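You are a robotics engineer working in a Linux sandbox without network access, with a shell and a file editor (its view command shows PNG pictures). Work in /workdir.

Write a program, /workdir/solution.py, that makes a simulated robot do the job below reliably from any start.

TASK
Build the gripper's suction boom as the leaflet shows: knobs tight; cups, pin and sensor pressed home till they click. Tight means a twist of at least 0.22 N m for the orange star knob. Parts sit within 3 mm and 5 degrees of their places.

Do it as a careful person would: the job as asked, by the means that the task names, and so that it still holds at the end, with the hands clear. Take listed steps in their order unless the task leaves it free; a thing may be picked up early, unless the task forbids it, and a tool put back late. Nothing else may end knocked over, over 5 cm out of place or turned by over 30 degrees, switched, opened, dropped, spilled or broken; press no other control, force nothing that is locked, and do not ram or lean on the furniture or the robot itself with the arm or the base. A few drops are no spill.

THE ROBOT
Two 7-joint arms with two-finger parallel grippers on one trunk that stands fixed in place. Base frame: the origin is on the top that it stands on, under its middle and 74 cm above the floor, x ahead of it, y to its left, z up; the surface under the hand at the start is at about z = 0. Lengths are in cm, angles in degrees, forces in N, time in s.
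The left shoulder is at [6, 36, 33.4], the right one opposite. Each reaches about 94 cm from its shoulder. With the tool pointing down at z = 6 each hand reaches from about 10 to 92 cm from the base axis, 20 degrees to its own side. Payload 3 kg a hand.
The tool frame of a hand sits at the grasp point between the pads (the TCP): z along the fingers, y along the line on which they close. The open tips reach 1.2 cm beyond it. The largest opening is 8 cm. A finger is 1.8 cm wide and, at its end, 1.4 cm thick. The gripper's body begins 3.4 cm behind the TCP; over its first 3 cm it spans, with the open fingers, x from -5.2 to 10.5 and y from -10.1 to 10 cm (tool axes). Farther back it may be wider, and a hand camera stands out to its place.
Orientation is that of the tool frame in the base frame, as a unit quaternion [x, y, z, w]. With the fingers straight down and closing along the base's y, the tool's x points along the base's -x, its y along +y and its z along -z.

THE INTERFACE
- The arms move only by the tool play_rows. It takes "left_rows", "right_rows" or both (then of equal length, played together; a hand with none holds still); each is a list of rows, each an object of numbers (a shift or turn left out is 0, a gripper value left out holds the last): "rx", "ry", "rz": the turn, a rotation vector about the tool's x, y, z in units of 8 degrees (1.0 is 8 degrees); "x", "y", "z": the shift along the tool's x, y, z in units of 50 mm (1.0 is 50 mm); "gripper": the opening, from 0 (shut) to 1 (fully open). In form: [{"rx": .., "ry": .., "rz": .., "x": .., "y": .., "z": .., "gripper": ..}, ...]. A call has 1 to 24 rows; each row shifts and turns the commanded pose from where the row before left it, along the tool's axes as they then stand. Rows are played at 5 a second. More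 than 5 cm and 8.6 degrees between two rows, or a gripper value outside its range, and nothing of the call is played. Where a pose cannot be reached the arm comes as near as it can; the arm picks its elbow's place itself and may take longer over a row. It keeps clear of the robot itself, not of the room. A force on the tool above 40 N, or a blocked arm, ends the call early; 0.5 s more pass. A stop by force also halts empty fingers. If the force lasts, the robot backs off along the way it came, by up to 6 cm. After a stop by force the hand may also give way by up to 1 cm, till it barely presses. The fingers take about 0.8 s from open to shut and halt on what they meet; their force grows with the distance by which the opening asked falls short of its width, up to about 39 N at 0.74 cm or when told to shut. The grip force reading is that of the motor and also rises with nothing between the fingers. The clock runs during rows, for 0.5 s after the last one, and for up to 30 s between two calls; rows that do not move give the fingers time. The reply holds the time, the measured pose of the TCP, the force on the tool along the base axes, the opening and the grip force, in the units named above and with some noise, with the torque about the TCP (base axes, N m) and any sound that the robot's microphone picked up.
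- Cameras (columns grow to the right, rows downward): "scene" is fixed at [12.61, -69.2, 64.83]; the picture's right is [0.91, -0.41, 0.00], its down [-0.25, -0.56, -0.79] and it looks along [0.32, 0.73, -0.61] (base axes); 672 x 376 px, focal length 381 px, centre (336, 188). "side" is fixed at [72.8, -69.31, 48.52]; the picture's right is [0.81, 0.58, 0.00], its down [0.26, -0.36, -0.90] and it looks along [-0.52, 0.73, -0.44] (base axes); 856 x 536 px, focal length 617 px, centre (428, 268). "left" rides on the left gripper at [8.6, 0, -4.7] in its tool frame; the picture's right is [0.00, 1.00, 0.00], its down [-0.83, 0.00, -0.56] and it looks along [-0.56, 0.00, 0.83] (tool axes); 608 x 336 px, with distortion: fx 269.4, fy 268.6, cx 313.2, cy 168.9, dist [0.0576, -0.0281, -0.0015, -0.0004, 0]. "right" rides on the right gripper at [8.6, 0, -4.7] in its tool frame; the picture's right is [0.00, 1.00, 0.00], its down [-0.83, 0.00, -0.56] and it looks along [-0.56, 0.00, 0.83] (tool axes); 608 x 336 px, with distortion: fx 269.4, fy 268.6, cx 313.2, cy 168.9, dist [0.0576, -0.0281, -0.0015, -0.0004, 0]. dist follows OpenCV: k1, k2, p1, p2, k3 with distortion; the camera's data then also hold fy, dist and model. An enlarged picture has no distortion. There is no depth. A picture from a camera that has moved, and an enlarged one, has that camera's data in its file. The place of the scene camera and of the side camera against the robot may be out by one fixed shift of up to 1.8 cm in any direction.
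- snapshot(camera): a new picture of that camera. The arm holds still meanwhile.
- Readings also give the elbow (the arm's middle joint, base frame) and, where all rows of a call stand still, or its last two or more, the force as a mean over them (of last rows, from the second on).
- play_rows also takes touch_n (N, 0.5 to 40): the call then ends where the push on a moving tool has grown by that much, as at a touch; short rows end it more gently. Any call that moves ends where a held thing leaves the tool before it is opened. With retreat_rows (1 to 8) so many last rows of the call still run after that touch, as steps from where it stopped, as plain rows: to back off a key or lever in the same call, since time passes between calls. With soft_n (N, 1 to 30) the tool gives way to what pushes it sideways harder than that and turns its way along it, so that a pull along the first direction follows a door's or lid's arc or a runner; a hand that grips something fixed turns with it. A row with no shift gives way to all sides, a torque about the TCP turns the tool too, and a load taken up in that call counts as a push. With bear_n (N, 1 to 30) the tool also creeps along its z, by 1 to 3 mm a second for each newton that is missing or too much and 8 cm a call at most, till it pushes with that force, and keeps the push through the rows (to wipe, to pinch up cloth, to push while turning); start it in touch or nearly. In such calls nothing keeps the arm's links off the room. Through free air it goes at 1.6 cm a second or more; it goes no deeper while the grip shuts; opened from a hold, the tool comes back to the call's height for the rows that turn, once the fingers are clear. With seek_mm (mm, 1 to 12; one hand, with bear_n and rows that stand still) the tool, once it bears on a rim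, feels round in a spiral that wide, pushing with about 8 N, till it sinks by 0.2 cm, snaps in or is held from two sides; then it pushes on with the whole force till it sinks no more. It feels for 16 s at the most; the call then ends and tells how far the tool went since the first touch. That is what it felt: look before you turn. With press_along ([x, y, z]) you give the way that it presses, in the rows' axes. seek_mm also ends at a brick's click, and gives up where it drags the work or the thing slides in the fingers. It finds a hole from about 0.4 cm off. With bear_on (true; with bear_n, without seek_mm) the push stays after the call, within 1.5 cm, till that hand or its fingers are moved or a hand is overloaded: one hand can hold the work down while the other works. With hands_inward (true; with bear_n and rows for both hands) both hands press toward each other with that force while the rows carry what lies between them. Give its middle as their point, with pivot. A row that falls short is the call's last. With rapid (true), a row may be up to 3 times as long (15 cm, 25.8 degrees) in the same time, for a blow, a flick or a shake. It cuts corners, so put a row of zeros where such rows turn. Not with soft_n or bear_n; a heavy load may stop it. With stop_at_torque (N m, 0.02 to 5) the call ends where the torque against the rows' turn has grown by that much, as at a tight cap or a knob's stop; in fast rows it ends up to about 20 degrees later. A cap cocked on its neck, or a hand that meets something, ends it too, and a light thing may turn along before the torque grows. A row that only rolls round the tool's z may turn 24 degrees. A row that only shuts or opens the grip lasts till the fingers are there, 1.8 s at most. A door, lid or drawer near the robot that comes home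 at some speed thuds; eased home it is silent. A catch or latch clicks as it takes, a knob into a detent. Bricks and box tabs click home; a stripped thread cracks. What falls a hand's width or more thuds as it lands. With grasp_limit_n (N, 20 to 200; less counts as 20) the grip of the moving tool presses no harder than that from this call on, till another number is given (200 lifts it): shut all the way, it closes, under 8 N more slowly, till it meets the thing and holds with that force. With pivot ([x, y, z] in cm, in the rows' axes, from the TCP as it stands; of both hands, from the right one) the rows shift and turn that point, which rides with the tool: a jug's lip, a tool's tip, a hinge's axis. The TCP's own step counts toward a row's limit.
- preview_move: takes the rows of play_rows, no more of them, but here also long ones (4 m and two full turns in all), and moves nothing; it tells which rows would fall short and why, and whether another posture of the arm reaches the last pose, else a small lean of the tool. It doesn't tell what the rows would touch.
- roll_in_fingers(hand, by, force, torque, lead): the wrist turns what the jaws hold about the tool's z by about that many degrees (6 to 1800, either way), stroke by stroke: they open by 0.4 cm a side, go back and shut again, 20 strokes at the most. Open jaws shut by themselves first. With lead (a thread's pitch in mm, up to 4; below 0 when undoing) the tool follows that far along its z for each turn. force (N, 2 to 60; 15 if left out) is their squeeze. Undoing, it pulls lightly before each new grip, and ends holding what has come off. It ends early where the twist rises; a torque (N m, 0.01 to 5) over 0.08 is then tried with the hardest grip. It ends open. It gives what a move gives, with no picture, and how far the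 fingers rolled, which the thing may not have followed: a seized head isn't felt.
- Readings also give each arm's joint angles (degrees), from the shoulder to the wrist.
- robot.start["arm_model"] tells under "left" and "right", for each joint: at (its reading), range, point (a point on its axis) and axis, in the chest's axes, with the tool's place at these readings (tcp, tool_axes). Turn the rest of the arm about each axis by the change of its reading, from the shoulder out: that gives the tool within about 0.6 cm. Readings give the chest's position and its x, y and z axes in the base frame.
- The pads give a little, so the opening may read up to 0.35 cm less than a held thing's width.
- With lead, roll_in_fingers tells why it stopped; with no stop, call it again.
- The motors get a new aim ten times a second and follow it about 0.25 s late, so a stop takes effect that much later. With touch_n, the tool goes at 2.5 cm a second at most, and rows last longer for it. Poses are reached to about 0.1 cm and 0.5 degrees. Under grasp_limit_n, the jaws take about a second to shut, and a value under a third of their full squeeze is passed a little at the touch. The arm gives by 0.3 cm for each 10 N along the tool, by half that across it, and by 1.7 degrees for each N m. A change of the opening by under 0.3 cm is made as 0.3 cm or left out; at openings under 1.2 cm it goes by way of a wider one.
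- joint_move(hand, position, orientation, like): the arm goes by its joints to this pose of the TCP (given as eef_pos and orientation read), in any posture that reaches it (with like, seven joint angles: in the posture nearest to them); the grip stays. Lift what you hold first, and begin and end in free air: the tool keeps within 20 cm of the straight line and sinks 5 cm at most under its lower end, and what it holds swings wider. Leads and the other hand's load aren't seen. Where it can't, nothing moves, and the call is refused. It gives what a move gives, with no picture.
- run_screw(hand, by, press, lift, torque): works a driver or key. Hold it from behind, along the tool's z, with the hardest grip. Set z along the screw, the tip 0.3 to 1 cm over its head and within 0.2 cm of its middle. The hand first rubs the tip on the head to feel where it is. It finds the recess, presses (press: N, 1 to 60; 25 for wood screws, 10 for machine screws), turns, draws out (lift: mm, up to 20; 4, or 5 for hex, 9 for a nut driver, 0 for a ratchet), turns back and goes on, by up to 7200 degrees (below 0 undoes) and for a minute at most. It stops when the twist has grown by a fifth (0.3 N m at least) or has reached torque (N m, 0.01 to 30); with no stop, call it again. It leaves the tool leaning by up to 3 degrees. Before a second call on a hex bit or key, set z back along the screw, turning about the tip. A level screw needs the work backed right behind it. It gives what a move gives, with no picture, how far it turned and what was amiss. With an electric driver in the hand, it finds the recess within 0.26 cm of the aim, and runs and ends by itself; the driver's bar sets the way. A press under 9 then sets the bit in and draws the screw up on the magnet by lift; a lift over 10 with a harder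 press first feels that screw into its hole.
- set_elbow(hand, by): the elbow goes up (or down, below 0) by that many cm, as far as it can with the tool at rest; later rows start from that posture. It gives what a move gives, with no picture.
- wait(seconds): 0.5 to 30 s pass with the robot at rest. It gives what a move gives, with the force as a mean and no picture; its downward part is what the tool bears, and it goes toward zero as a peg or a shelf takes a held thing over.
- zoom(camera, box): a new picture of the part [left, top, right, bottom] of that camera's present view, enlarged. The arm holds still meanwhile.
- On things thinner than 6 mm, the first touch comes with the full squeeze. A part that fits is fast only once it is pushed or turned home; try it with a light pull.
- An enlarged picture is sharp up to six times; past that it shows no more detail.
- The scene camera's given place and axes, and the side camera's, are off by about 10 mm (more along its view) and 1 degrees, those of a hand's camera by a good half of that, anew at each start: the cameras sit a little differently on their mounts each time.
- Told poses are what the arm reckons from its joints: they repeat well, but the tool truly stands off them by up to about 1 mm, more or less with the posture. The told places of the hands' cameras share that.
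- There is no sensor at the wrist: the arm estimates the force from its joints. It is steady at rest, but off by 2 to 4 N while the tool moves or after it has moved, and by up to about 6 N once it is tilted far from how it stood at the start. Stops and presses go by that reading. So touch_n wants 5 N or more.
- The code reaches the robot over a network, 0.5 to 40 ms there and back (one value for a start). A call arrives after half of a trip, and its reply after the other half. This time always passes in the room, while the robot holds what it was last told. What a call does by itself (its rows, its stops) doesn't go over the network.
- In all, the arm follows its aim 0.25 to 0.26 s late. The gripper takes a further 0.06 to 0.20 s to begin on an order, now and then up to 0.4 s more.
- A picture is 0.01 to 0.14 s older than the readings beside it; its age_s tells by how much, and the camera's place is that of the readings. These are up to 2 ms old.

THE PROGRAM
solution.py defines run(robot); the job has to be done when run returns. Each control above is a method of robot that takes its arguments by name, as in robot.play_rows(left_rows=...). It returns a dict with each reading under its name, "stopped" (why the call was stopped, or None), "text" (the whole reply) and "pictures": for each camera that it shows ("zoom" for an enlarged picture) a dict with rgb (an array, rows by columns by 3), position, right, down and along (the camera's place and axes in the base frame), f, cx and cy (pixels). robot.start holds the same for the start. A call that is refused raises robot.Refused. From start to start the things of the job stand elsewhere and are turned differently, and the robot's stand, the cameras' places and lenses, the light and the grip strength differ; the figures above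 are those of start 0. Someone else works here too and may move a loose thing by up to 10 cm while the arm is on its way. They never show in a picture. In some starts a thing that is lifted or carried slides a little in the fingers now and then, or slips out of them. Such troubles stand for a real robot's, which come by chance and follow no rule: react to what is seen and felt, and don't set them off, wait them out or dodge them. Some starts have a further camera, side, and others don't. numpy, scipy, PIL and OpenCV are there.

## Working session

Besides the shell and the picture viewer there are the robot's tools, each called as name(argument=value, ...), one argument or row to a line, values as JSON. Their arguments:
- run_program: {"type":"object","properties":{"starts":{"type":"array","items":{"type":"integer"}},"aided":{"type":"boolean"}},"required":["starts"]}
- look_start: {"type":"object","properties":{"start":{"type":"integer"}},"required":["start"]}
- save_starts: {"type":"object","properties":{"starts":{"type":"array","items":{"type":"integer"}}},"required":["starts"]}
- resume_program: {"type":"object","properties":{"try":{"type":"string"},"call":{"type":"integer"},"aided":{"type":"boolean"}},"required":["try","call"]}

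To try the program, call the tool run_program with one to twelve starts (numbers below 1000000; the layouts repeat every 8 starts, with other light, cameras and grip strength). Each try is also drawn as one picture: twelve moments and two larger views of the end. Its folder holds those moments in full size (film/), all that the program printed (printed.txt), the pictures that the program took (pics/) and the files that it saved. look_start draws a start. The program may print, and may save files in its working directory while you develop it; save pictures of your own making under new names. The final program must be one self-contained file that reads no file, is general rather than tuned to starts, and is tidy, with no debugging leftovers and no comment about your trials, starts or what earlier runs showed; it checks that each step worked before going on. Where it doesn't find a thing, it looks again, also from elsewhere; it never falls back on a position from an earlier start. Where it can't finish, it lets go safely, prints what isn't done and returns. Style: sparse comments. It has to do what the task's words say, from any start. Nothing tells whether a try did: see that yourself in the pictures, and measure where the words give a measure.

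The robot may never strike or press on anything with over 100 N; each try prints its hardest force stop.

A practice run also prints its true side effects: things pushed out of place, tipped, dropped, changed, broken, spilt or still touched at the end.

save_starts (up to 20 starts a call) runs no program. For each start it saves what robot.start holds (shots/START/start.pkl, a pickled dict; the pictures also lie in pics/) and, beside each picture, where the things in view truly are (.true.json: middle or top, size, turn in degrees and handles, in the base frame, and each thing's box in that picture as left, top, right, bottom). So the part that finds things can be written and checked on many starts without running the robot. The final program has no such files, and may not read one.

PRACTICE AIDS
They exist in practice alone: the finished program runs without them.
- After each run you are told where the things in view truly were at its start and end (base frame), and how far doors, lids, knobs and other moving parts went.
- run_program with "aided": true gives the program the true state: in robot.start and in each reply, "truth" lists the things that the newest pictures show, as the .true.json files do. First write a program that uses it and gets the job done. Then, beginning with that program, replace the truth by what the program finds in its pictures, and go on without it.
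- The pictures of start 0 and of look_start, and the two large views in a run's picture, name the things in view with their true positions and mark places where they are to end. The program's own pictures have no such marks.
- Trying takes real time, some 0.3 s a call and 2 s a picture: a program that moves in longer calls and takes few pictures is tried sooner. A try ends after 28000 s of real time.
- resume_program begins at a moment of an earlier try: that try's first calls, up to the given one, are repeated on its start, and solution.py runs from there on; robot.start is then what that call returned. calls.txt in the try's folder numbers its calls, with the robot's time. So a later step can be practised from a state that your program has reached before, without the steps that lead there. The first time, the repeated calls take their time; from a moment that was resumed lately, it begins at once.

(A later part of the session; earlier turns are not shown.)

```bash
cd /workdir; ls dev; wc dev/p*.py; cat dev/release.sh dev/build.sh dev/ev.sh dev/lg.sh dev/show.sh dev/ed.py
```

```text
base.py
build.sh
cal0.py
cal1.py
dbg.py
ed.py
ev.sh
lg.sh
m1.py
m2.py
mont.py
p1_geom.py
p2_vision.py
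p3_motion.py
p4_world.py
p5_plan.py
p6_job.py
rect.py
release.sh
release_ctx11.py
show.sh
sim.py
t1.py
t10.py
t11.py
t12.py
t13.py
t14.py
t15.py
t16.py
t17.py
t18.py
t19.py
t2.py
t20.py
t21.py
t22.py
t23.py
t24.py
t25.py
t26.py
t27.py
t28.py
t29.py
t3.py
t30.py
t31.py
t32.py
t33.py
t34.py
t4.py
t5.py
t6.py
t7.py
t8.py
t9.py
t_common.py
x1.py
x10.py
x11.py
x12.py
x13.py
x2.py
x3.py
x4.py
x5.py
x6.py
x7.py
x8.py
x9.py
   345   1946  14387 dev/p1_geom.py
   309   1977  16461 dev/p2_vision.py
   297   1801  15588 dev/p3_motion.py
   320   1981  17437 dev/p4_world.py
   460   3298  25456 dev/p5_plan.py
   751   3808  37046 dev/p6_job.py
  2482  14811 126375 total
cd /workdir; cat dev/p1_geom.py dev/p2_vision.py dev/p3_motion.py dev/p4_world.py dev/p5_plan.py dev/p6_job.py | grep -v '^ *\(log\|check_truth\)(' > solution.py; python -m py_compile solution.py; grep -n 'log(\|check_truth\|dump(\|xyy' solution.py | grep -v 'np.log('
cd /workdir; cat dev/p1_geom.py dev/p2_vision.py dev/p3_motion.py dev/p4_world.py dev/p5_plan.py dev/p6_job.py dev/dbg.py $1 > solution.py; python -m py_compile solution.py
# usage: ev.sh RUNNO -> troubles of each start
for d in /workdir/runs/$1_start*; do echo "== $(basename $d) swings $(grep -c SWING $d/log.txt) elbow $(grep -o '^[0-9]* [0-9]*    l .* E \[[^]]*\]' $d/log.txt | sed 's/.*E \[ *//; s/\]//' | awk '{if($2>m)m=$2}END{print m}') $(grep END $d/log.txt)"
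grep "TROUBLE\|REFUSED\|GUARD\|NO ROUTE\|ENTER\|GONE\|SWEEP\|passed its limit\|blocked\|leant\|Error" $d/log.txt | sed 's/the [a-z]* hand was stopped: stopped in row [0-9]* ([a-z]* hand): the held thing left the tool.*/DROP/; s/yaw .*stopped in row//' | cut -c1-${2:-110} | head -${3:-14}; done
# usage: lg.sh RUN  -> log without motion lines
grep -v '^[0-9]* [0-9]*    [lr] [0-9]' /workdir/runs/$1/log.txt | grep -v ' PIC ' | cut -c1-220
# usage: show.sh RUN FROM TO
awk -v a=$2 -v b=$3 '$1>=a && $1<=b' /workdir/runs/$1/log.txt | grep -v " PIC \|preview" | sed "s/; the commanded.*//; s/{'hardest press[^}]*}//; s/the held thing left the tool/LEFT/; s/ (left hand)\| (right hand)//" | cut -c1-${4:-200}
def sub(p, *pairs):
    s = open(p).read()
    for a, b in pairs:
        assert s.count(a) == 1, (p, s.count(a), a)
        s = s.replace(a, b)
    open(p, 'w').write(s)
def cut(p, a, b, new):
    s = open(p).read(); i = s.index(a); j = s.index(b, i) if b else len(s)
    open(p, 'w').write(s[:i] + new + s[j:])
P1,P2,P3,P4,P5,P6=('dev/%s.py'%n for n in('p1_geom','p2_vision','p3_motion','p4_world','p5_plan','p6_job'))
```

```bash
cd /workdir; cat dev/p6_job.py
```

```text
# ---------------------------------------------------------------- the job

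# Height above its seat at which a part is clear of what takes it, and at which it is due to stop.
ENTRY = {'arm': (2.0, 0.0), 'block': (2.0, 0.0), 'knob': (0.8, 0.65), 'spring': (4.3, 0.0), 'cup': (0.9, 0.1),
         'sensor': (1.1, 0.1), 'pin': (1.1, 0.1)}
# A knob goes down by FEED for each degree, and has about THREAD degrees to go.
FEED, THREAD, FIRST_TURN = 0.125 / 360, 1900, 24
SURVEY = ((28, 42, -34), (42, 42, -25), (44, 8, -20), (28, 8, -34))
# Views of the boom for the calibration: distance, turn of the hand against its heading, and its tilt.
SIGHTS = ((30, 0, -34), (18, 0, -34), (22, 0, -5), (20, -60, -20), (26, -110, -34), (18, -150, -15), (20, 70, -25))
# The leaflet's steps: a part, its stud counted from the orange end, and its place on the boom or on that stud's saddle.
Step = namedtuple('Step', 'kind stud place')
STEPS = [*(Step('arm', n, (0, STUDS[n - 1], 5.2, 180 * (n == 3))) for n in (1, 3, 4)), Step('block', 2, (0, STUDS[1], 5.2)),
         *(Step('knob', n, (0, 0, 3)) for n in (1, 2, 3, 4)), *(Step('spring', n, (5, 0, 3)) for n in (1, 3, 4)),
         *(Step('cup', n, (5, 0, 6.4)) for n in (1, 3, 4)), Step('sensor', 2, (5, 0, 1.9)), Step('pin', 2, (-5, 0, 1.9))]
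SADDLES = {step.stud: step for step in STEPS[:4]}


class Job:
    def __init__(self, robot):
        self.hands = [Hand(robot, 'left'), Hand(robot, 'right')]
        self.world, self.refused = World(self.hands), robot.Refused
        self.busy = list(self.hands)
        self.mounted, self.measured = {}, None
        self.failed, self.doubts, self.long_shots, self.blanks, self.remarks = [], [], [], [], []
        self.tidied, self.unfound = Counter(), 0

    # moving about

    def travel(self, hand, goal, opening=None):
        self.clear_for(hand)
        self.move(hand, goal, opening)

    def move(self, hand, goal, opening=None, retries=2):
        around = self.world.around()
        if hand.bumped:
            hand.feel(way_out(hand, around), 0.5, 15)
        if not hand.elbow_clear(hand.joints, [hand.aim], 10)[0]:
            hand.swing_elbow([])
        poses = route(hand, goal, around, max(opening or 0, hand.opening))
        if poses is None:
            raise Trouble(f'no free way for the {hand.side} hand')
        try:
            hand.journey(poses, opening)
        except OutOfReach:
            if not retries:
                raise
            hand.swing_elbow([])
            self.move(hand, goal, opening, retries - 1)

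    def clear_for(self, hand):
        for other in self.busy:
            if other is not hand:
                self.park(other)
        self.busy = [hand]

    def park(self, hand):
        self.move(hand, hand.from_polar(30, 0, 62))

    def look_at(self, hands, point, fault, spans=(21, 27, 34)):
        """Aims one of the hands' cameras at the point and gives that hand; fault(hand, pose, sight line) rates a view."""
        options = []
        for hand, span, tilt, yaw in product(hands, spans, (-48, -34, -20, -5, 10, 22), range(0, 360, 15)):
            pose = hand.viewing(point, span, yaw, tilt)
            cost = hand.strain(pose) + (span - spans[0]) / 6 + 0.7 * (hand not in self.busy)
            if cost < math.inf:
                line = frame(yaw=yaw, pitch=-tilt - CAMERA_TILT)[:3, 2]
                options.append((cost + fault(hand, pose, tuple(line)), hand, pose))
        tries, around = Counter(), self.world.around()
        for _, hand, pose in sorted(options, key=lambda option: option[0]):
            if tries[hand] < 8 and hand.room(around, [pose], hand.opening) > 1.2:
                tries[hand] += 1
                with suppress(Trouble):
                    self.travel(hand, pose)
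                    return hand
        raise Trouble('no hand finds a place to look from')

    def look_down(self, hand, point, near=None, hidden=lambda line: 0):
        """Brings the camera over the point, with the hand turned much as in the pose near."""
        roll = hand.polar(hand.aim if near is None else near)[3]
        self.look_at([hand], point, lambda _, pose, line: (
            angle(line, UP) / 10 + abs(hand.polar(pose)[3] - roll) / 100 + 8 * hidden(line)))

    def hiding(self, thing):
        """A function that tells what share of the thing is hidden along a sight line."""
        points, others = thing.points(1.0)[::3], self.world.things(thing)
        rays = np.arange(0.5, 14, 0.5)[:, None]
        return lru_cache(None)(lambda line: (distance(others, points[:, None] + rays * line, 0.0).min(1) < -0.1).mean())

    # finding things

    def overview(self, shift=0.0):
        pictures = []
        for hand in self.hands:
            for x, y, tilt in SURVEY:
                view = hand.viewing((x + shift, (y + 2 * shift) * hand.outward, 0), 44, 5 * shift, tilt)
                self.travel(hand, hand.eased(view), FULL_OPENING)
                pictures.append(hand.picture())
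        return pictures

    def calibrate(self, hand, pictures):
        boom = self.world.boom
        pictures = [picture for picture in pictures if picture.hand is hand]
        middle = carried(boom.pose, (0, 0, 7))
        heading = hand.polar(frame(*middle) @ DOWN)[1]
        for span, turn, tilt in SIGHTS:
            try:
                self.travel(hand, hand.eased(hand.viewing(middle, span, heading + turn * hand.outward, tilt)))
            except Trouble:
                continue
            pictures.append(hand.picture([Thing('boom', boom.pose, (box(-2, 2, -9, 9, 7, 7),))]))
        matched = calibrate(hand, pictures, boom)
        log('CAL', hand.side, matched, (inverse(hand.told_mount) @ hand.mount)[:3, 3], turn_between(hand.told_mount, hand.mount), xyy(boom.pose))
        if matched < 25:
            raise Trouble(f'the {hand.side} camera could not be calibrated')

    def survey(self):
        world, pictures = self.world, []
        for shift in (0, -4, 4):
            pictures += self.overview(shift)
            if not world.boom:
                world.find_boom(pictures)
            if world.boom and not world.leaflet:
                world.find_leaflet(pictures)
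            if world.leaflet:
                break
        else:
            raise Trouble('the boom or the leaflet was not found')
        for hand in reversed(self.hands):
            self.calibrate(hand, pictures)
        world.find_rack(pictures)
        world.find_standing(pictures)
        cups = [cup.at(cup.pose) for cup in world.loose if cup.kind == 'cup']
        world.fixed += [Thing('strip', shifted(cup.pose, z=-0.8)) for cup in cups]
        world.homes += cups

    def glance(self, hand, point):
        self.look_at([hand], point, lambda _, pose, line: angle(line, UP) / 10, (34, 28, 42))
        return [hand.picture()]

    def side_views(self):
        """Pictures that show what is under the boom and under the parts on it."""
        boom, pictures = self.world.boom.pose, []
        for side, v in product((-1, 1), (-15, 0, 15)):
            wanted = boom[:3, :3] @ (0.83 * side, 0, 0.56)
            with suppress(Trouble):
                hand = self.look_at(self.hands, carried(boom, (side, v, 1)), lambda _, pose, line: angle(line, wanted) / 4)
                pictures.append(hand.picture())
        return pictures

    def doubt(self, thing):
        """Takes the thing off the lists until it has been identified anew."""
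        for things in (self.world.loose, self.world.fitted):
            if thing in things:
                things.remove(thing)
        self.doubts.append(thing)

    def identify(self, lead):
        """Looks at the lead from two directions, and enters the part if it is there."""
        world, hidden, pictures = self.world, self.hiding(lead), []

        def fault(hand, pose, line):
            alike = sum(max(0, 30 - angle(line, -picture.camera[:3, 2])) for picture in pictures)
            return 8 * hidden(line) + angle(line, UP) / 25 + alike / 7

        world.phantoms.append(lead)
        with suppress(Trouble):
            for _ in range(2):
                pictures.append(self.look_at(self.hands, lead.middle(), fault).picture([lead], 2.5))
        world.phantoms.remove(lead)
        if not pictures:
            return
        part, result = world.recognise(lead, pictures)
        check_truth(part, pictures[-1])
        if convincing(part.kind, result) and result.length > 8 and world.has_room(part):
            colour, blanks = COLOURS[part.kind], neighbours(part, self.blanks, 4)
            plain = upright(part) or colour not in DULL or stands_out(part, colour, pictures, world.things())
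            if plain and blanks < 2:
                self.enter(part)
            else:
                log('LONG SHOT', plain, blanks)
                self.long_shots.append((blanks - result.edge, part))

    def enter(self, part):
        if part.kind not in self.world.missing() or not self.world.is_new(part):
            return
        step = self.step_at(part)
        slipped_on = step and part.kind in ('arm', 'block', 'spring') and gap(part.pose, self.seat(step)) < 0.4
        if step in self.mounted or slipped_on:
            self.mounted[step] = part
        (self.world.fitted if step in self.mounted else self.world.loose).append(part)
        log('ENTER', part.kind, part.middle(), step, step in self.mounted)

    def stuck(self):
        """Whether no part for the next step is known."""
        return any(all(thing.kind != step.kind for thing in self.world.loose) for step in self.open_steps()[:1])

    def lacking(self):
        return len(self.world.missing()) > self.unfound or self.stuck()

    def search(self):
        """Looks for the parts that are not accounted for: where they were last, then farther afield."""
        world, hand = self.world, self.busy[-1]
        last = (self.doubts[0].middle() if self.doubts else hand.aim[:3, 3]) * (1, 1, 0)
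        with suppress(Trouble):
            self.move(hand, shifted(hand.aim, z=max(0, 24 - hand.aim[2, 3])))
        world.phantoms = [Thing(step.kind, self.seat(step)) for step in self.open_steps()
                          if step.kind in world.missing() and self.host(step)]
        try:
            while self.doubts:
                self.identify(self.doubts.pop())
            for look in (lambda: self.glance(hand, last), self.overview, self.side_views,
                         lambda: self.overview(-4), lambda: self.overview(4)):
                if self.lacking():
                    with suppress(Trouble):
                        self.follow_up(look())
        finally:
            world.phantoms = []
        for _, part in sorted(self.long_shots, key=lambda shot: shot[0]):
            if self.stuck() and part.kind == self.open_steps()[0].kind:
                self.enter(part)
        self.long_shots = []
        self.unfound = len(world.missing())

    def follow_up(self, pictures):
        world = self.world
        for picture in pictures:
            world.forget_gone(picture)
        if not world.rack:
            world.find_rack(pictures)
        for kind in dict.fromkeys(world.missing()):
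            for lead in world.leads(kind, pictures)[:3 + world.missing().count(kind) + 3 * (kind in RODS)]:
                if kind in world.missing() and world.is_new(lead):
                    self.identify(lead)

    def examine(self, hand, thing, near=None):
        """Measures the thing's pose from above."""
        world = self.world
        if upright(thing):
            self.look_down(hand, carried(thing.pose, (thing.pieces[0].u, 0, thing.pieces[0].z1)), near)
        else:
            self.look_down(hand, thing.middle(), near, self.hiding(thing))
        if thing in world.loose and world.forget_gone(hand.picture()):
            raise Trouble('something has been moved')
        picture = hand.picture([thing])
        guesses = variants(thing) if thing in world.loose else [[thing.at(thing.pose)]]
        (found,), result = best_fit(guesses, [picture], world.things(thing), on_table(0.4, yaw_spread(thing, 6)))
        log('EXAMINE', thing.kind, xyy(thing.pose), '->', xyy(found.pose), np.round(result[1:], 2))
        check_truth(found, picture)
        if not convincing(thing.kind, result, 0.75):
            self.doubt(thing)
            raise Trouble(f'the {thing.kind} is not where it was')
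        thing.pose = found.pose
        return picture

    def host(self, step):
        """What the step's part goes onto, if that is in its place."""
        if step in SADDLES.values():
            return self.world.boom
        saddle = self.mounted.get(SADDLES[step.stud])
        return saddle if saddle in self.world.fitted else None

    def seat(self, step):
        return (self.host(step).pose if self.host(step) else self.seat(SADDLES[step.stud])) @ frame(*step.place)

    def step_at(self, part):
        """The open step at whose seat the part stands, if there is one."""
        for step in self.open_steps():
            if step.kind == part.kind and self.host(step) and part.pose[2, 2] > 0.99:
                x, y, z = carried(inverse(self.seat(step)), part.pose[:3, 3])
                turned = step in SADDLES.values() and angle(part.pose[:3, 0], self.seat(step)[:3, 0]) > 8
                if math.hypot(x, y) < 0.6 and abs(z) < 1.5 and not turned:
                    return step
        return None

    def measure(self, hand, step):
        """Measures the step's seat with the hand that is to work there."""
        host = self.host(step)
        if self.measured == (hand, step):
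            return
        if host is self.world.boom:
            self.look_down(hand, carried(self.seat(step), (0, 0, 1.8)))
            v = step.place[1]
            picture = hand.picture([Thing('boom', host.pose, (box(-2, 2, v - 6, v + 6, 7, 7),))])
            result = fit([host], [picture], self.world.things(host), on_table(0.1, 0))
            log('BOOM', xyy(host.pose), result.motion[:3, 3], np.round(result[1:], 2))
            if result.edge > 0.2:
                move([host], result.motion)
        else:
            self.examine(hand, host)
        self.measured = (hand, step)

    # choosing what to do

    def first_reachable(self, offers):
        """The first of the plans that the arm can follow and that is unlike those that failed, or None."""
        def fresh(plan):
            pose = pick_pose(plan.part.pose, plan.grasp)
            return not any(hand is plan.hand and gap(pose, other) < 1 and np.linalg.norm(turn_between(pose, other)) < 20
                           for hand, other in self.failed)

        for plan in islice(filter(fresh, offers), 60):
            hand, grasp = plan.hand, plan.grasp
            self.clear_for(hand)
            pose = pick_pose(plan.part.pose, grasp)
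            above = shifted(pose, *plan.way * APPROACH)
            if grasp.use == 'drag':
                rest = [pose @ held_at(grasp) for pose in (*between(plan.part.pose, plan.seat, 3), shifted(plan.seat, z=APPROACH))]
< truncated lines 310-433 >
...d, plan.part
        hand.grip(wide(part.kind, plan.grasp))
        hand.load, part.pose = None, plan.seat
        hand.go([shifted(hand.aim, *way * 5)], step=1.2)

    def set_down(self, plan, way=UP):
        hand, part, made_up = plan.hand, plan.part, bool(plan.grasp.hold)
        self.travel(hand, self.tool_for(hand, shifted(plan.seat, *way * 3), 0))
        if not made_up:
            self.check_hold(plan)
        if self.lower(hand, shifted(plan.seat, *way * 0.8), 0, 0.5, 10) < 0.3:
            self.lower(hand, plan.seat, -0.1 if made_up else 0.05, 0.06)
        if made_up:
            self.doubts.append(nearest_rest(part.at(plan.seat))[2])
        else:
            self.world.loose.append(part)
        self.let_go(plan, -hand.aim[:3, 2] if made_up else way)

    def insert(self, plan, fasten=None):
        """Brings the part down onto its seat, feeling round for the way in; fasten(plan, height) tells whether it took."""
        hand, part, seat = plan.hand, plan.part, plan.seat
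        clear, stop = ENTRY[part.kind]
        self.travel(hand, self.tool_for(hand, seat, HOVER[part.kind]))
        for attempt in range(16):
            if attempt % 4 == 0:
                hand.go([self.tool_for(hand, seat, HOVER[part.kind])], step=1.0, rest=2)
                self.check_hold(plan)
            aim = shifted(seat, *carried(frame(yaw=137.5 * attempt), (0.07 * math.sqrt(attempt), 0, 0)))
            height = self.lower(hand, aim, clear + 0.6, 0.5, 10)
            hand.sounds.clear()
            if height < clear + 0.9:
                height = self.lower(hand, aim, stop - 0.7, 0.1)
            log('HEIGHT', part.kind, attempt, round(height, 2))
            if stop - 0.4 < height < clear + 0.3 and (fasten(plan, height) if fasten else height < stop + 0.4):
                return
            hand.go([shifted(hand.aim, z=max(0.5, clear + 0.6 - height))], step=0.3, rest=0)
        raise Trouble(f'the {part.kind} does not go onto its seat')

    @staticmethod
    def press_home(plan, height):
        """Pushes harder and harder until the part clicks, but only lightly while it may stand on a rim."""
        hand = plan.hand
        start = hand.aim
        for depth in np.arange(0.3, 3.2, 0.3):
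            if 'snap' in hand.sounds or not hand.play(between(hand.aim, shifted(start, z=-depth), 0.1), rest=0):
                break
            sunk = start[2, 3] - hand.pose[2, 3]
            if depth - sunk > (0.8 if height - sunk > 0.45 else 2.0) or height - sunk < -0.8:
                break
        hand.play(between(hand.aim, shifted(hand.pose, z=-0.1), 0.3))
        return hand.sounds[-1:] == ['snap']

    @staticmethod
    def start_thread(plan, height):
        """Gives the knob a first turn and tries it with a light pull."""
        hand = plan.hand
        axis = frame(*plan.part.pose[:3, 3])
        hand.play([axis @ frame(yaw=-FIRST_TURN * k / 4) @ inverse(axis) @ hand.aim for k in range(1, 5)])
        start, before = hand.aim, hand.pose[2, 3]
        hand.play(between(start, shifted(start, z=0.48), 0.12), rest=2)
        risen = hand.pose[2, 3] - before
        log('PULL', round(risen, 2))
        hand.play(between(hand.aim, start, 0.25))
        return risen < 0.17

    def screw_down(self, plan):
        """Turns the knob stroke by stroke until it twists the jaws apart, and tells whether it did."""
        hand, grasp = plan.hand, plan.grasp
        axis = frame(*(plan.part.pose + hand.pose - hand.aim)[:2, 3], plan.seat[2, 3] + ENTRY['knob'][1])
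        hold = pose_of((0, 0, 0), plan.seat[:3, :3]) @ held_at(grasp)
        hand.load = None

        def swing(start, end, lead):
            yaws = np.linspace(start, end, max(1, math.ceil(abs(end - start) / 8)) + 1)[1:]
            return [axis @ frame(z=-FEED * (turned + lead * (yaw - start)), yaw=-yaw) @ hold for yaw in yaws]

        def turn_to(mark, lead):
            """Gives the angle that the hand got to."""
            if hand.play(swing(at, mark, lead), rest=1 - lead):
                return mark
            mishaps.append(mark)
            return mark + wrap(-heading_of(hand.pose @ inverse(hold)) - mark)

        turned, at, mishaps = 0, FIRST_TURN, []
        square = (FIRST_TURN + grasp.spin) % 60
        while turned < THREAD + 800 and len(mishaps) < 12:
            hand.grip(wide('knob', grasp))
            at = turn_to(square, 0)
            if at != square:
                continue
            hand.grip(0, grasp_limit_n=24)
            snug = hand.opening
            if snug < 2.6:
                raise Trouble('the knob has come off its stud')
            if snug > 3.1:
                mishaps.append(square)
                square = (square + (-1) ** len(mishaps) * np.interp(snug, (3.0, 3.18, 3.32, 3.4), (0, 10, 20, 30))) % 60
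                log('ASKANCE', snug, square)
                continue
            late = turned + grasp.stroke > THREAD - 400
            for mark in np.linspace(square, grasp.stroke, math.ceil((grasp.stroke - square) / 30) + 1 if late else 2)[1:]:
                reached = turn_to(mark, 1)
                turned, at = turned + reached - at, reached
                if late and hand.opening > snug + 0.15:
                    log('TIGHT', turned, hand.opening - snug)
                    return True
                if at != mark:
                    break
            log('STROKE', turned, snug, hand.opening)
            square = at % 60
        return False

    def confirm(self, plan):
        """Looks whether the part has stayed on its seat."""
        part = plan.part
        picture = plan.hand.picture([part])
        guesses = variants(part)[:2 if part.kind == 'knob' else 1]
        (found,), result = best_fit(guesses, [picture], self.world.things(part), (0.15, 0.15, 0.15, 0, 0, 10 * (part.kind == 'knob')))
        log('CONFIRM', part.kind, found.middle() - part.middle(), np.round(result[1:], 2))
        check_truth(part, picture)
        if not convincing(part.kind, result, 0.75):
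            self.examine(plan.hand, part)

    def mount(self, plan, step):
        kind = plan.part.kind
        self.insert(plan, {'knob': self.start_thread, **dict.fromkeys(('cup', *RODS), self.press_home)}.get(kind))
        try:
            if kind == 'knob' and not self.screw_down(plan):
                self.remarks.append(f'the knob on stud {step.stud} was not felt to come tight')
            self.mounted[step] = plan.part
            self.world.fitted.append(plan.part)
        finally:
            self.let_go(plan)
        self.confirm(plan)

    def relocate(self, plan, planner):
        plan = self.approach(plan, lambda: planner().indirect([plan.hand]))
        if plan.grasp.use == 'drag':
            self.drag(plan)
        else:
            self.take(plan)
            self.set_down(plan)

    def brooms(self, part):
        """Sweeps with the fingers and with the pin or else the sensor, each with the plans for taking that."""
        world = self.world
        yield zip(sweeps(self.hands, world, part), repeat(None))
        rods = [thing for thing in world.loose + world.fitted if thing.kind in RODS and upright(thing) and thing is not part]
        for rod, tilt in product(sorted(rods, key=lambda rod: rod.kind)[:1], (0, -24, 24, 35, -45)):
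            choice = [grasp._replace(z=HANDLES[rod.kind][-1][2]) for grasp in grasps(rod.kind) if grasp.tilt == tilt]

            def taking(hand, rod=rod, choice=choice):
                return (plan._replace(seat=rod.pose) for plan in plans([hand], rod, world.around(rod), anywhere, choice))

            hands = [hand for hand in self.hands if next(taking(hand), None)]
            if hands:
                yield zip(sweeps(hands, world, part, rod, choice[0]), repeat(taking))

    def sweep(self, part):
        """Pushes a part that no grip gets at into the open."""
        for sweep, taking in islice(heapq.merge(*self.brooms(part), key=lambda pair: bool(pair[1]) - pair[0].gain), 40):
            hand, (outer, start, end) = sweep.hand, sweep.poses
            self.clear_for(hand)
            if hand.reaches([*hand.arc(hand.aim, outer), start, end]) and (not taking or (plan := self.first_reachable(taking(hand)))):
                break
        else:
            self.doubt(part)
            self.blanks.append(part)
            raise Stuck(f'no hand can get at the {part.kind}')
        log('SWEEP', part.kind, hand.side, sweep.grasp and sweep.grasp.tilt, round(sweep.gain, 1), part.middle(), '->', part.at(sweep.outcome).middle(), 'lean', lean(start), start[:3, 3], end[:3, 3])
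        if taking:
            if plan.part in self.world.fitted:
                self.mounted = {step: thing for step, thing in self.mounted.items() if thing is not plan.part}
                self.world.fitted.remove(plan.part)
                self.world.loose.append(plan.part)
            self.take(self.approach(plan, lambda: taking(hand)))
        self.travel(hand, outer, None if taking else SHUT)
        self.doubt(part)
        if not hand.feel(start, 0.5, 8):
            if not hand.feel(end, 0.4, 8):
                part.pose = sweep.outcome
            hand.go([start], step=1.0)
        hand.go([outer], step=1.0)

    def put_back(self, hand):
        part, origin = hand.load, hand.origin
        step = self.step_at(part.at(origin.seat))
        if step and part.kind in RODS:
            self.mount(origin, step)
        elif upright(part.at(origin.seat)) and origin.seat[2, 3] > 0.3:
            self.insert(origin)
            self.world.loose.append(part)
            self.let_go(origin)
        else:
            self.set_down(origin, origin.way)
            if part in self.world.loose:
                self.doubt(part)

    def lay_aside(self, hand):
        part = hand.load
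        for _, place in Planner(self.hands, self.world, part, None).places:
            with suppress(Trouble):
                if hand.load and hand.holds():
                    self.set_down(hand.origin._replace(seat=shifted(grounded(part.at(hand.origin.seat)).pose, *place)))
        if part in self.world.loose:
            self.doubt(part)

    def unload(self):
        """Puts what a hand still holds back where it was taken from, or else on a free place."""
        for hand, way in product(self.hands, (self.put_back, self.lay_aside)):
            if hand.load:
                hand.play([hand.aim], rest=2)
                if hand.holds():
                    with suppress(Trouble):
                        way(hand)
                if not hand.holds():
                    hand.load = None
        if any(hand.load for hand in self.hands):
            raise Stuck('a part could not be put down')

    # the whole job

    def open_steps(self):
        return [step for step in STEPS if self.mounted.get(step) not in self.world.fitted]

    def tidy(self):
        """Stands up a fallen part, or moves one that is in the way or would be shut in; tells whether there was one."""
        world = self.world
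        coming = [Thing(step.kind, self.seat(step)) for step in self.open_steps() if step.kind in SYMMETRY]
        for part in sorted((thing for thing in world.loose if self.tidied[thing] < 2), key=self.tidied.__getitem__):
            self.tidied[part] += 1
            saddle = part.kind in ('arm', 'block')
            seat = next((self.seat(step) for step in self.open_steps() if step.kind == part.kind and saddle),
                        shifted(self.seat(SADDLES[3]), z=6))

            def planner():
                later = [thing for thing in world.things(part) if thing in world.fitted or thing.kind not in ('arm', 'block')]
                return Planner(self.hands, world, part, seat, None if saddle else Obstacles([*later, *coming, world.fence]))

            fallen = not upright(part) and part.kind not in RODS
            on_boom = part.points()[:, 2].min() > 3 and not self.step_at(part)
            at_risk = part.kind in ('knob', 'spring') and any(thing.kind != 'knob' for thing in coming)
            if fallen or on_boom or at_risk and next(planner().direct(self.hands), NO_PLAN).cost > 4:
                plan = self.first_reachable(planner().indirect(self.hands))
                if plan:
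                    self.relocate(plan, planner)
                else:
                    self.sweep(part)
                return True
            self.tidied[part] = 2
        return False

    def work_on(self, step, detours):
        """Mounts a part for the step, or else gets one into a better place; tells which it did."""
        parts = [thing for thing in self.world.loose if thing.kind == step.kind]
        parts = [part for part in parts if self.step_at(part) == step] or parts
        plan = self.first_reachable(self.offers(parts, self.seat(step), detours))
        if not plan:
            self.sweep(parts[0])
            return False

        def planner():
            return Planner(self.hands, self.world, plan.part, self.seat(step))

        if plan.final:
            self.measure(plan.hand, step)
            plan = self.approach(plan, lambda: planner().direct([plan.hand]))
            self.take(plan)
            self.mount(plan, step)
        else:
            self.relocate(plan, planner)
        return plan.final

    def build(self):
        self.survey()
        effort, detours = Counter(), Counter()
        while self.open_steps():
            step = self.open_steps()[0]
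            effort[step] += 1
            if effort[step] > 45:
                raise Trouble(f'the {step.kind} could not be brought to stud {step.stud}')
            try:
                self.unload()
                if self.doubts or self.lacking():
                    self.search()
                    effort[step] += 15 * self.stuck()
                elif not self.tidy():
                    detours[step] += not self.work_on(step, detours[step])
                    self.failed.clear()
            except (Trouble, self.refused) as trouble:
                log('TROUBLE', trouble)
                effort[step] += 5 * isinstance(trouble, Stuck)
                self.measured = None

    def finish(self):
        """Lets go of what is still held and takes the hands clear."""
        with suppress(Exception):
            self.unload()
        for hand in self.hands:
            with suppress(Exception):
                if hand.load:
                    hand.feel(shifted(hand.aim, z=-hand.aim[2, 3]), 0.4)
                    self.let_go(hand.origin)
            try:
                self.park(hand)
            except Exception:
                hand.feel(shifted(hand.aim, z=max(0, 25 - hand.aim[2, 3])), 0.5, 10)


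def run(robot):
    job = Job(robot)
    try:
        job.build()
    except Exception as trouble:
        log(traceback.format_exc())
        print(f'Stopped: {trouble}')
    job.finish()
    undone = [f'the {step.kind} at stud {step.stud} is not mounted' for step in job.open_steps()] + job.remarks
    print('Not done: ' + '; '.join(undone) if undone else 'The boom is built.')
```

```bash
cd /workdir; sed -n 305,440p dev/p6_job.py
```

```text
            self.clear_for(hand)
            pose = pick_pose(plan.part.pose, grasp)
            above = shifted(pose, *plan.way * APPROACH)
            if grasp.use == 'drag':
                rest = [pose @ held_at(grasp) for pose in (*between(plan.part.pose, plan.seat, 3), shifted(plan.seat, z=APPROACH))]
            else:
                down = place_poses(plan.part.kind, grasp, plan.seat, plan.final)
                rest = [above, *hand.arc(above, down[0])[::-2][::-1], *down[2:]]
            if hand.reaches([*hand.arc(hand.aim, above)[::-2][::-1], pose, *rest]):
                return plan
        self.failed.clear()
        return None

    def offers(self, parts, seat, detours):
        """Plans for any of the parts, the cheapest first; each detour that was made makes another one dearer."""
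        planners = [Planner(self.hands, self.world, part, seat) for part in parts]

        def merged(method):
            return heapq.merge(*(islice(method(planner, self.hands), 40) for planner in planners), key=lambda plan: plan.cost)

        direct = list(merged(Planner.direct))
        easy = [plan for plan in direct if plan.cost < 4.5 + 2 * detours][:20]
        yield from easy
        yield from heapq.merge(direct[len(easy):], merged(Planner.indirect),
                               key=lambda plan: plan.cost + 3 * detours * (plan.grasp.use == 'drag'))

    # handling parts

    def approach(self, plan, replan):
        """Measures the part, plans anew, and brings the open hand close to it."""
        hand, part, world = plan.hand, plan.part, self.world
        above = self.examine(hand, part, pick_pose(part.pose, plan.grasp))
        plan = self.first_reachable(replan())
        if not plan:
            raise Trouble(f'the {hand.side} hand cannot get at the {part.kind}')
        log('PLAN', part.kind, hand.side, 'mount' if plan.final else 'stage', round(plan.cost, 2), np.array(plan.grasp[:8]), plan.grasp.use, np.array(plan.grasp.hold or plan.grasp.roll), 'lean %.0f %.0f' % (lean(pick_pose(part.pose, plan.grasp)), lean(plan.seat @ held_at(plan.grasp))), plan.way, xyy(plan.seat))
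        self.failed.append((hand, pick_pose(part.pose, plan.grasp)))
        self.travel(hand, shifted(pick_pose(part.pose, plan.grasp), *plan.way * APPROACH), wide(part.kind, plan.grasp, True))
        close = hand.picture([part])
        last = fit([part], [close], world.things(part), on_table(0.15, yaw_spread(part, 2)))
        log('LAST', last.motion[:2, 3] + (last.motion[:2, :2] - np.eye(2)) @ part.pose[:2, 3], np.round(last[1:], 2))
        check_truth(part.at(last.motion @ part.pose), close)
        if last.length > 3 and faint(last.edge, last.colour):
            self.doubt(part)
            raise Trouble(f'the {part.kind} has been moved')
        move([part], fit([part], [above, close], world.things(part), on_table(0.1, yaw_spread(part, 1))).motion)
        hand.go([shifted(pick_pose(part.pose, plan.grasp), *plan.way * APPROACH)], rest=0)
        return plan

    def drag(self, plan):
        hand, part, tips = plan.hand, plan.part, held_at(plan.grasp)
        if not hand.feel(shifted(part.pose @ tips, z=0.25), 0.4, 8):
            hand.play([hand.aim] * 10, rest=0, bear_n=9, bear_on=True)
            hand.aim = part.pose @ tips
            hand.play(between(hand.aim, plan.seat @ tips, 0.15), bear_n=9, bear_on=True)
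            hand.aim = hand.pose
            part.pose = shifted(part.pose, *(hand.aim - part.pose @ tips)[:2, 3])
        hand.go([shifted(hand.aim, z=APPROACH)], step=1.0)
        self.examine(hand, part)

    def take(self, plan):
        hand, part, grasp = plan.hand, plan.part, plan.grasp
        start = hand.aim
        blocked = hand.feel(pick_pose(part.pose, grasp), 0.5, 8)
        if not blocked:
            hand.play([hand.aim], rest=1)
            hand.grip(0, grasp_limit_n=200)
        if blocked or hand.opening < 0.6 or abs(hand.opening - grasp.width) > (0.4 if plan.final or not grasp.hold else 9):
            self.doubt(part)
            self.blanks += [part] * (hand.opening < 0.6)
            hand.grip(wide(part.kind, grasp, True))
            hand.go([start], step=1.0)
            raise Trouble(f'the {part.kind} was not gripped')
        self.world.loose.remove(part)
        part.pose = swung(part.pose, grasp)
        hand.load, hand.held_width, hand.origin = part, hand.opening, plan._replace(seat=part.pose)
        if plan.way[2] < 0.5:
            hand.origin = plan._replace(seat=shifted(part.pose, *plan.way[:2] * APPROACH), way=UP)
        self.note_hold(plan)
        hand.go([shifted(hand.aim, *plan.way * 1.5)], step=0.3, rest=0)
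        hand.go([shifted(hand.aim, *plan.way * (APPROACH - 1.5))], step=1.5)

    def note_hold(self, plan):
        """Measures the gripped part before it is lifted, and notes how it looks in the fingers."""
        hand, part = plan.hand, plan.part
        picture = hand.picture([part], 1.5)
        spread = (0.3 if plan.grasp.skew else 0.05, 0.08, 0, 0, 0, yaw_spread(part, 1.5) * (part.kind not in RODS))
        result = fit([part], [picture], self.world.things(), spread, levelled(picture.tool))
        check_truth(part, picture)
        log('NOTE', part.kind, carried(result.motion, part.middle()) - part.middle(), np.round(result[1:], 2))
        if result.edge > 0.15:
            move([part], result.motion)
        check_truth(part, picture)
        part.pieces = SHAPES[part.kind]
        hand.look = marked(part, picture)
        part.pose = hand.aim @ inverse(picture.tool) @ part.pose

    def check_hold(self, plan):
        """Looks whether the part has slid in the fingers, and how far."""
        hand, part = plan.hand, plan.part
        if not hand.holds():
            raise Trouble(f'the {part.kind} has slipped out of the fingers')
        hold = inverse(hand.aim) @ part.pose
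        picture = hand.picture([part.at(hand.pose @ hold)], 1.5)
        seen = hand.look.at(picture.tool @ hold)
        pivot = levelled(picture.tool)
        still, *slides = (fit([seen], [picture], [], (0.2 * k, 0.03, 0.25 * k, 0.3 * k, 3 * k, 2 * k * (part.kind == 'arm')), pivot, 14)
                          for k in (0.15, 1, 2, 4))
        slid = max(slides, key=lambda slide: slide.edge)
        log('HOLD', part.kind, np.round(still[1:], 2), (inverse(pivot) @ slid.motion @ pivot)[:3, 3], turn_between(np.eye(4), inverse(pivot) @ slid.motion @ pivot), np.round(slid[1:], 2))
        check_truth(seen, picture)
        if slid.edge > max(0.25, 1.25 * still.edge):
            log('SLID')
            check_truth(seen.at(slid.motion @ seen.pose), picture)
            part.pose = hand.aim @ inverse(picture.tool) @ slid.motion @ seen.pose

    def tool_for(self, hand, seat, height):
        """The tool pose that puts the load that high over the seat."""
        return shifted(seat, z=height) @ inverse(hand.load.pose) @ hand.aim

    def lower(self, hand, seat, height, step, force=6.0):
        """Lowers the load until it meets something, and gives its height over the seat."""
        hand.feel(self.tool_for(hand, seat, height), step, force)
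        if not hand.holds():
            raise Trouble(f'the {hand.load.kind} has slipped out of the fingers')
        return (hand.pose @ inverse(hand.aim) @ hand.load.pose)[2, 3] - seat[2, 3]

    def let_go(self, plan, way=UP):
        hand, part = plan.hand, plan.part
        hand.grip(wide(part.kind, plan.grasp))
        hand.load, part.pose = None, plan.seat
        hand.go([shifted(hand.aim, *way * 5)], step=1.2)

    def set_down(self, plan, way=UP):
        hand, part, made_up = plan.hand, plan.part, bool(plan.grasp.hold)
        self.travel(hand, self.tool_for(hand, shifted(plan.seat, *way * 3), 0))
```

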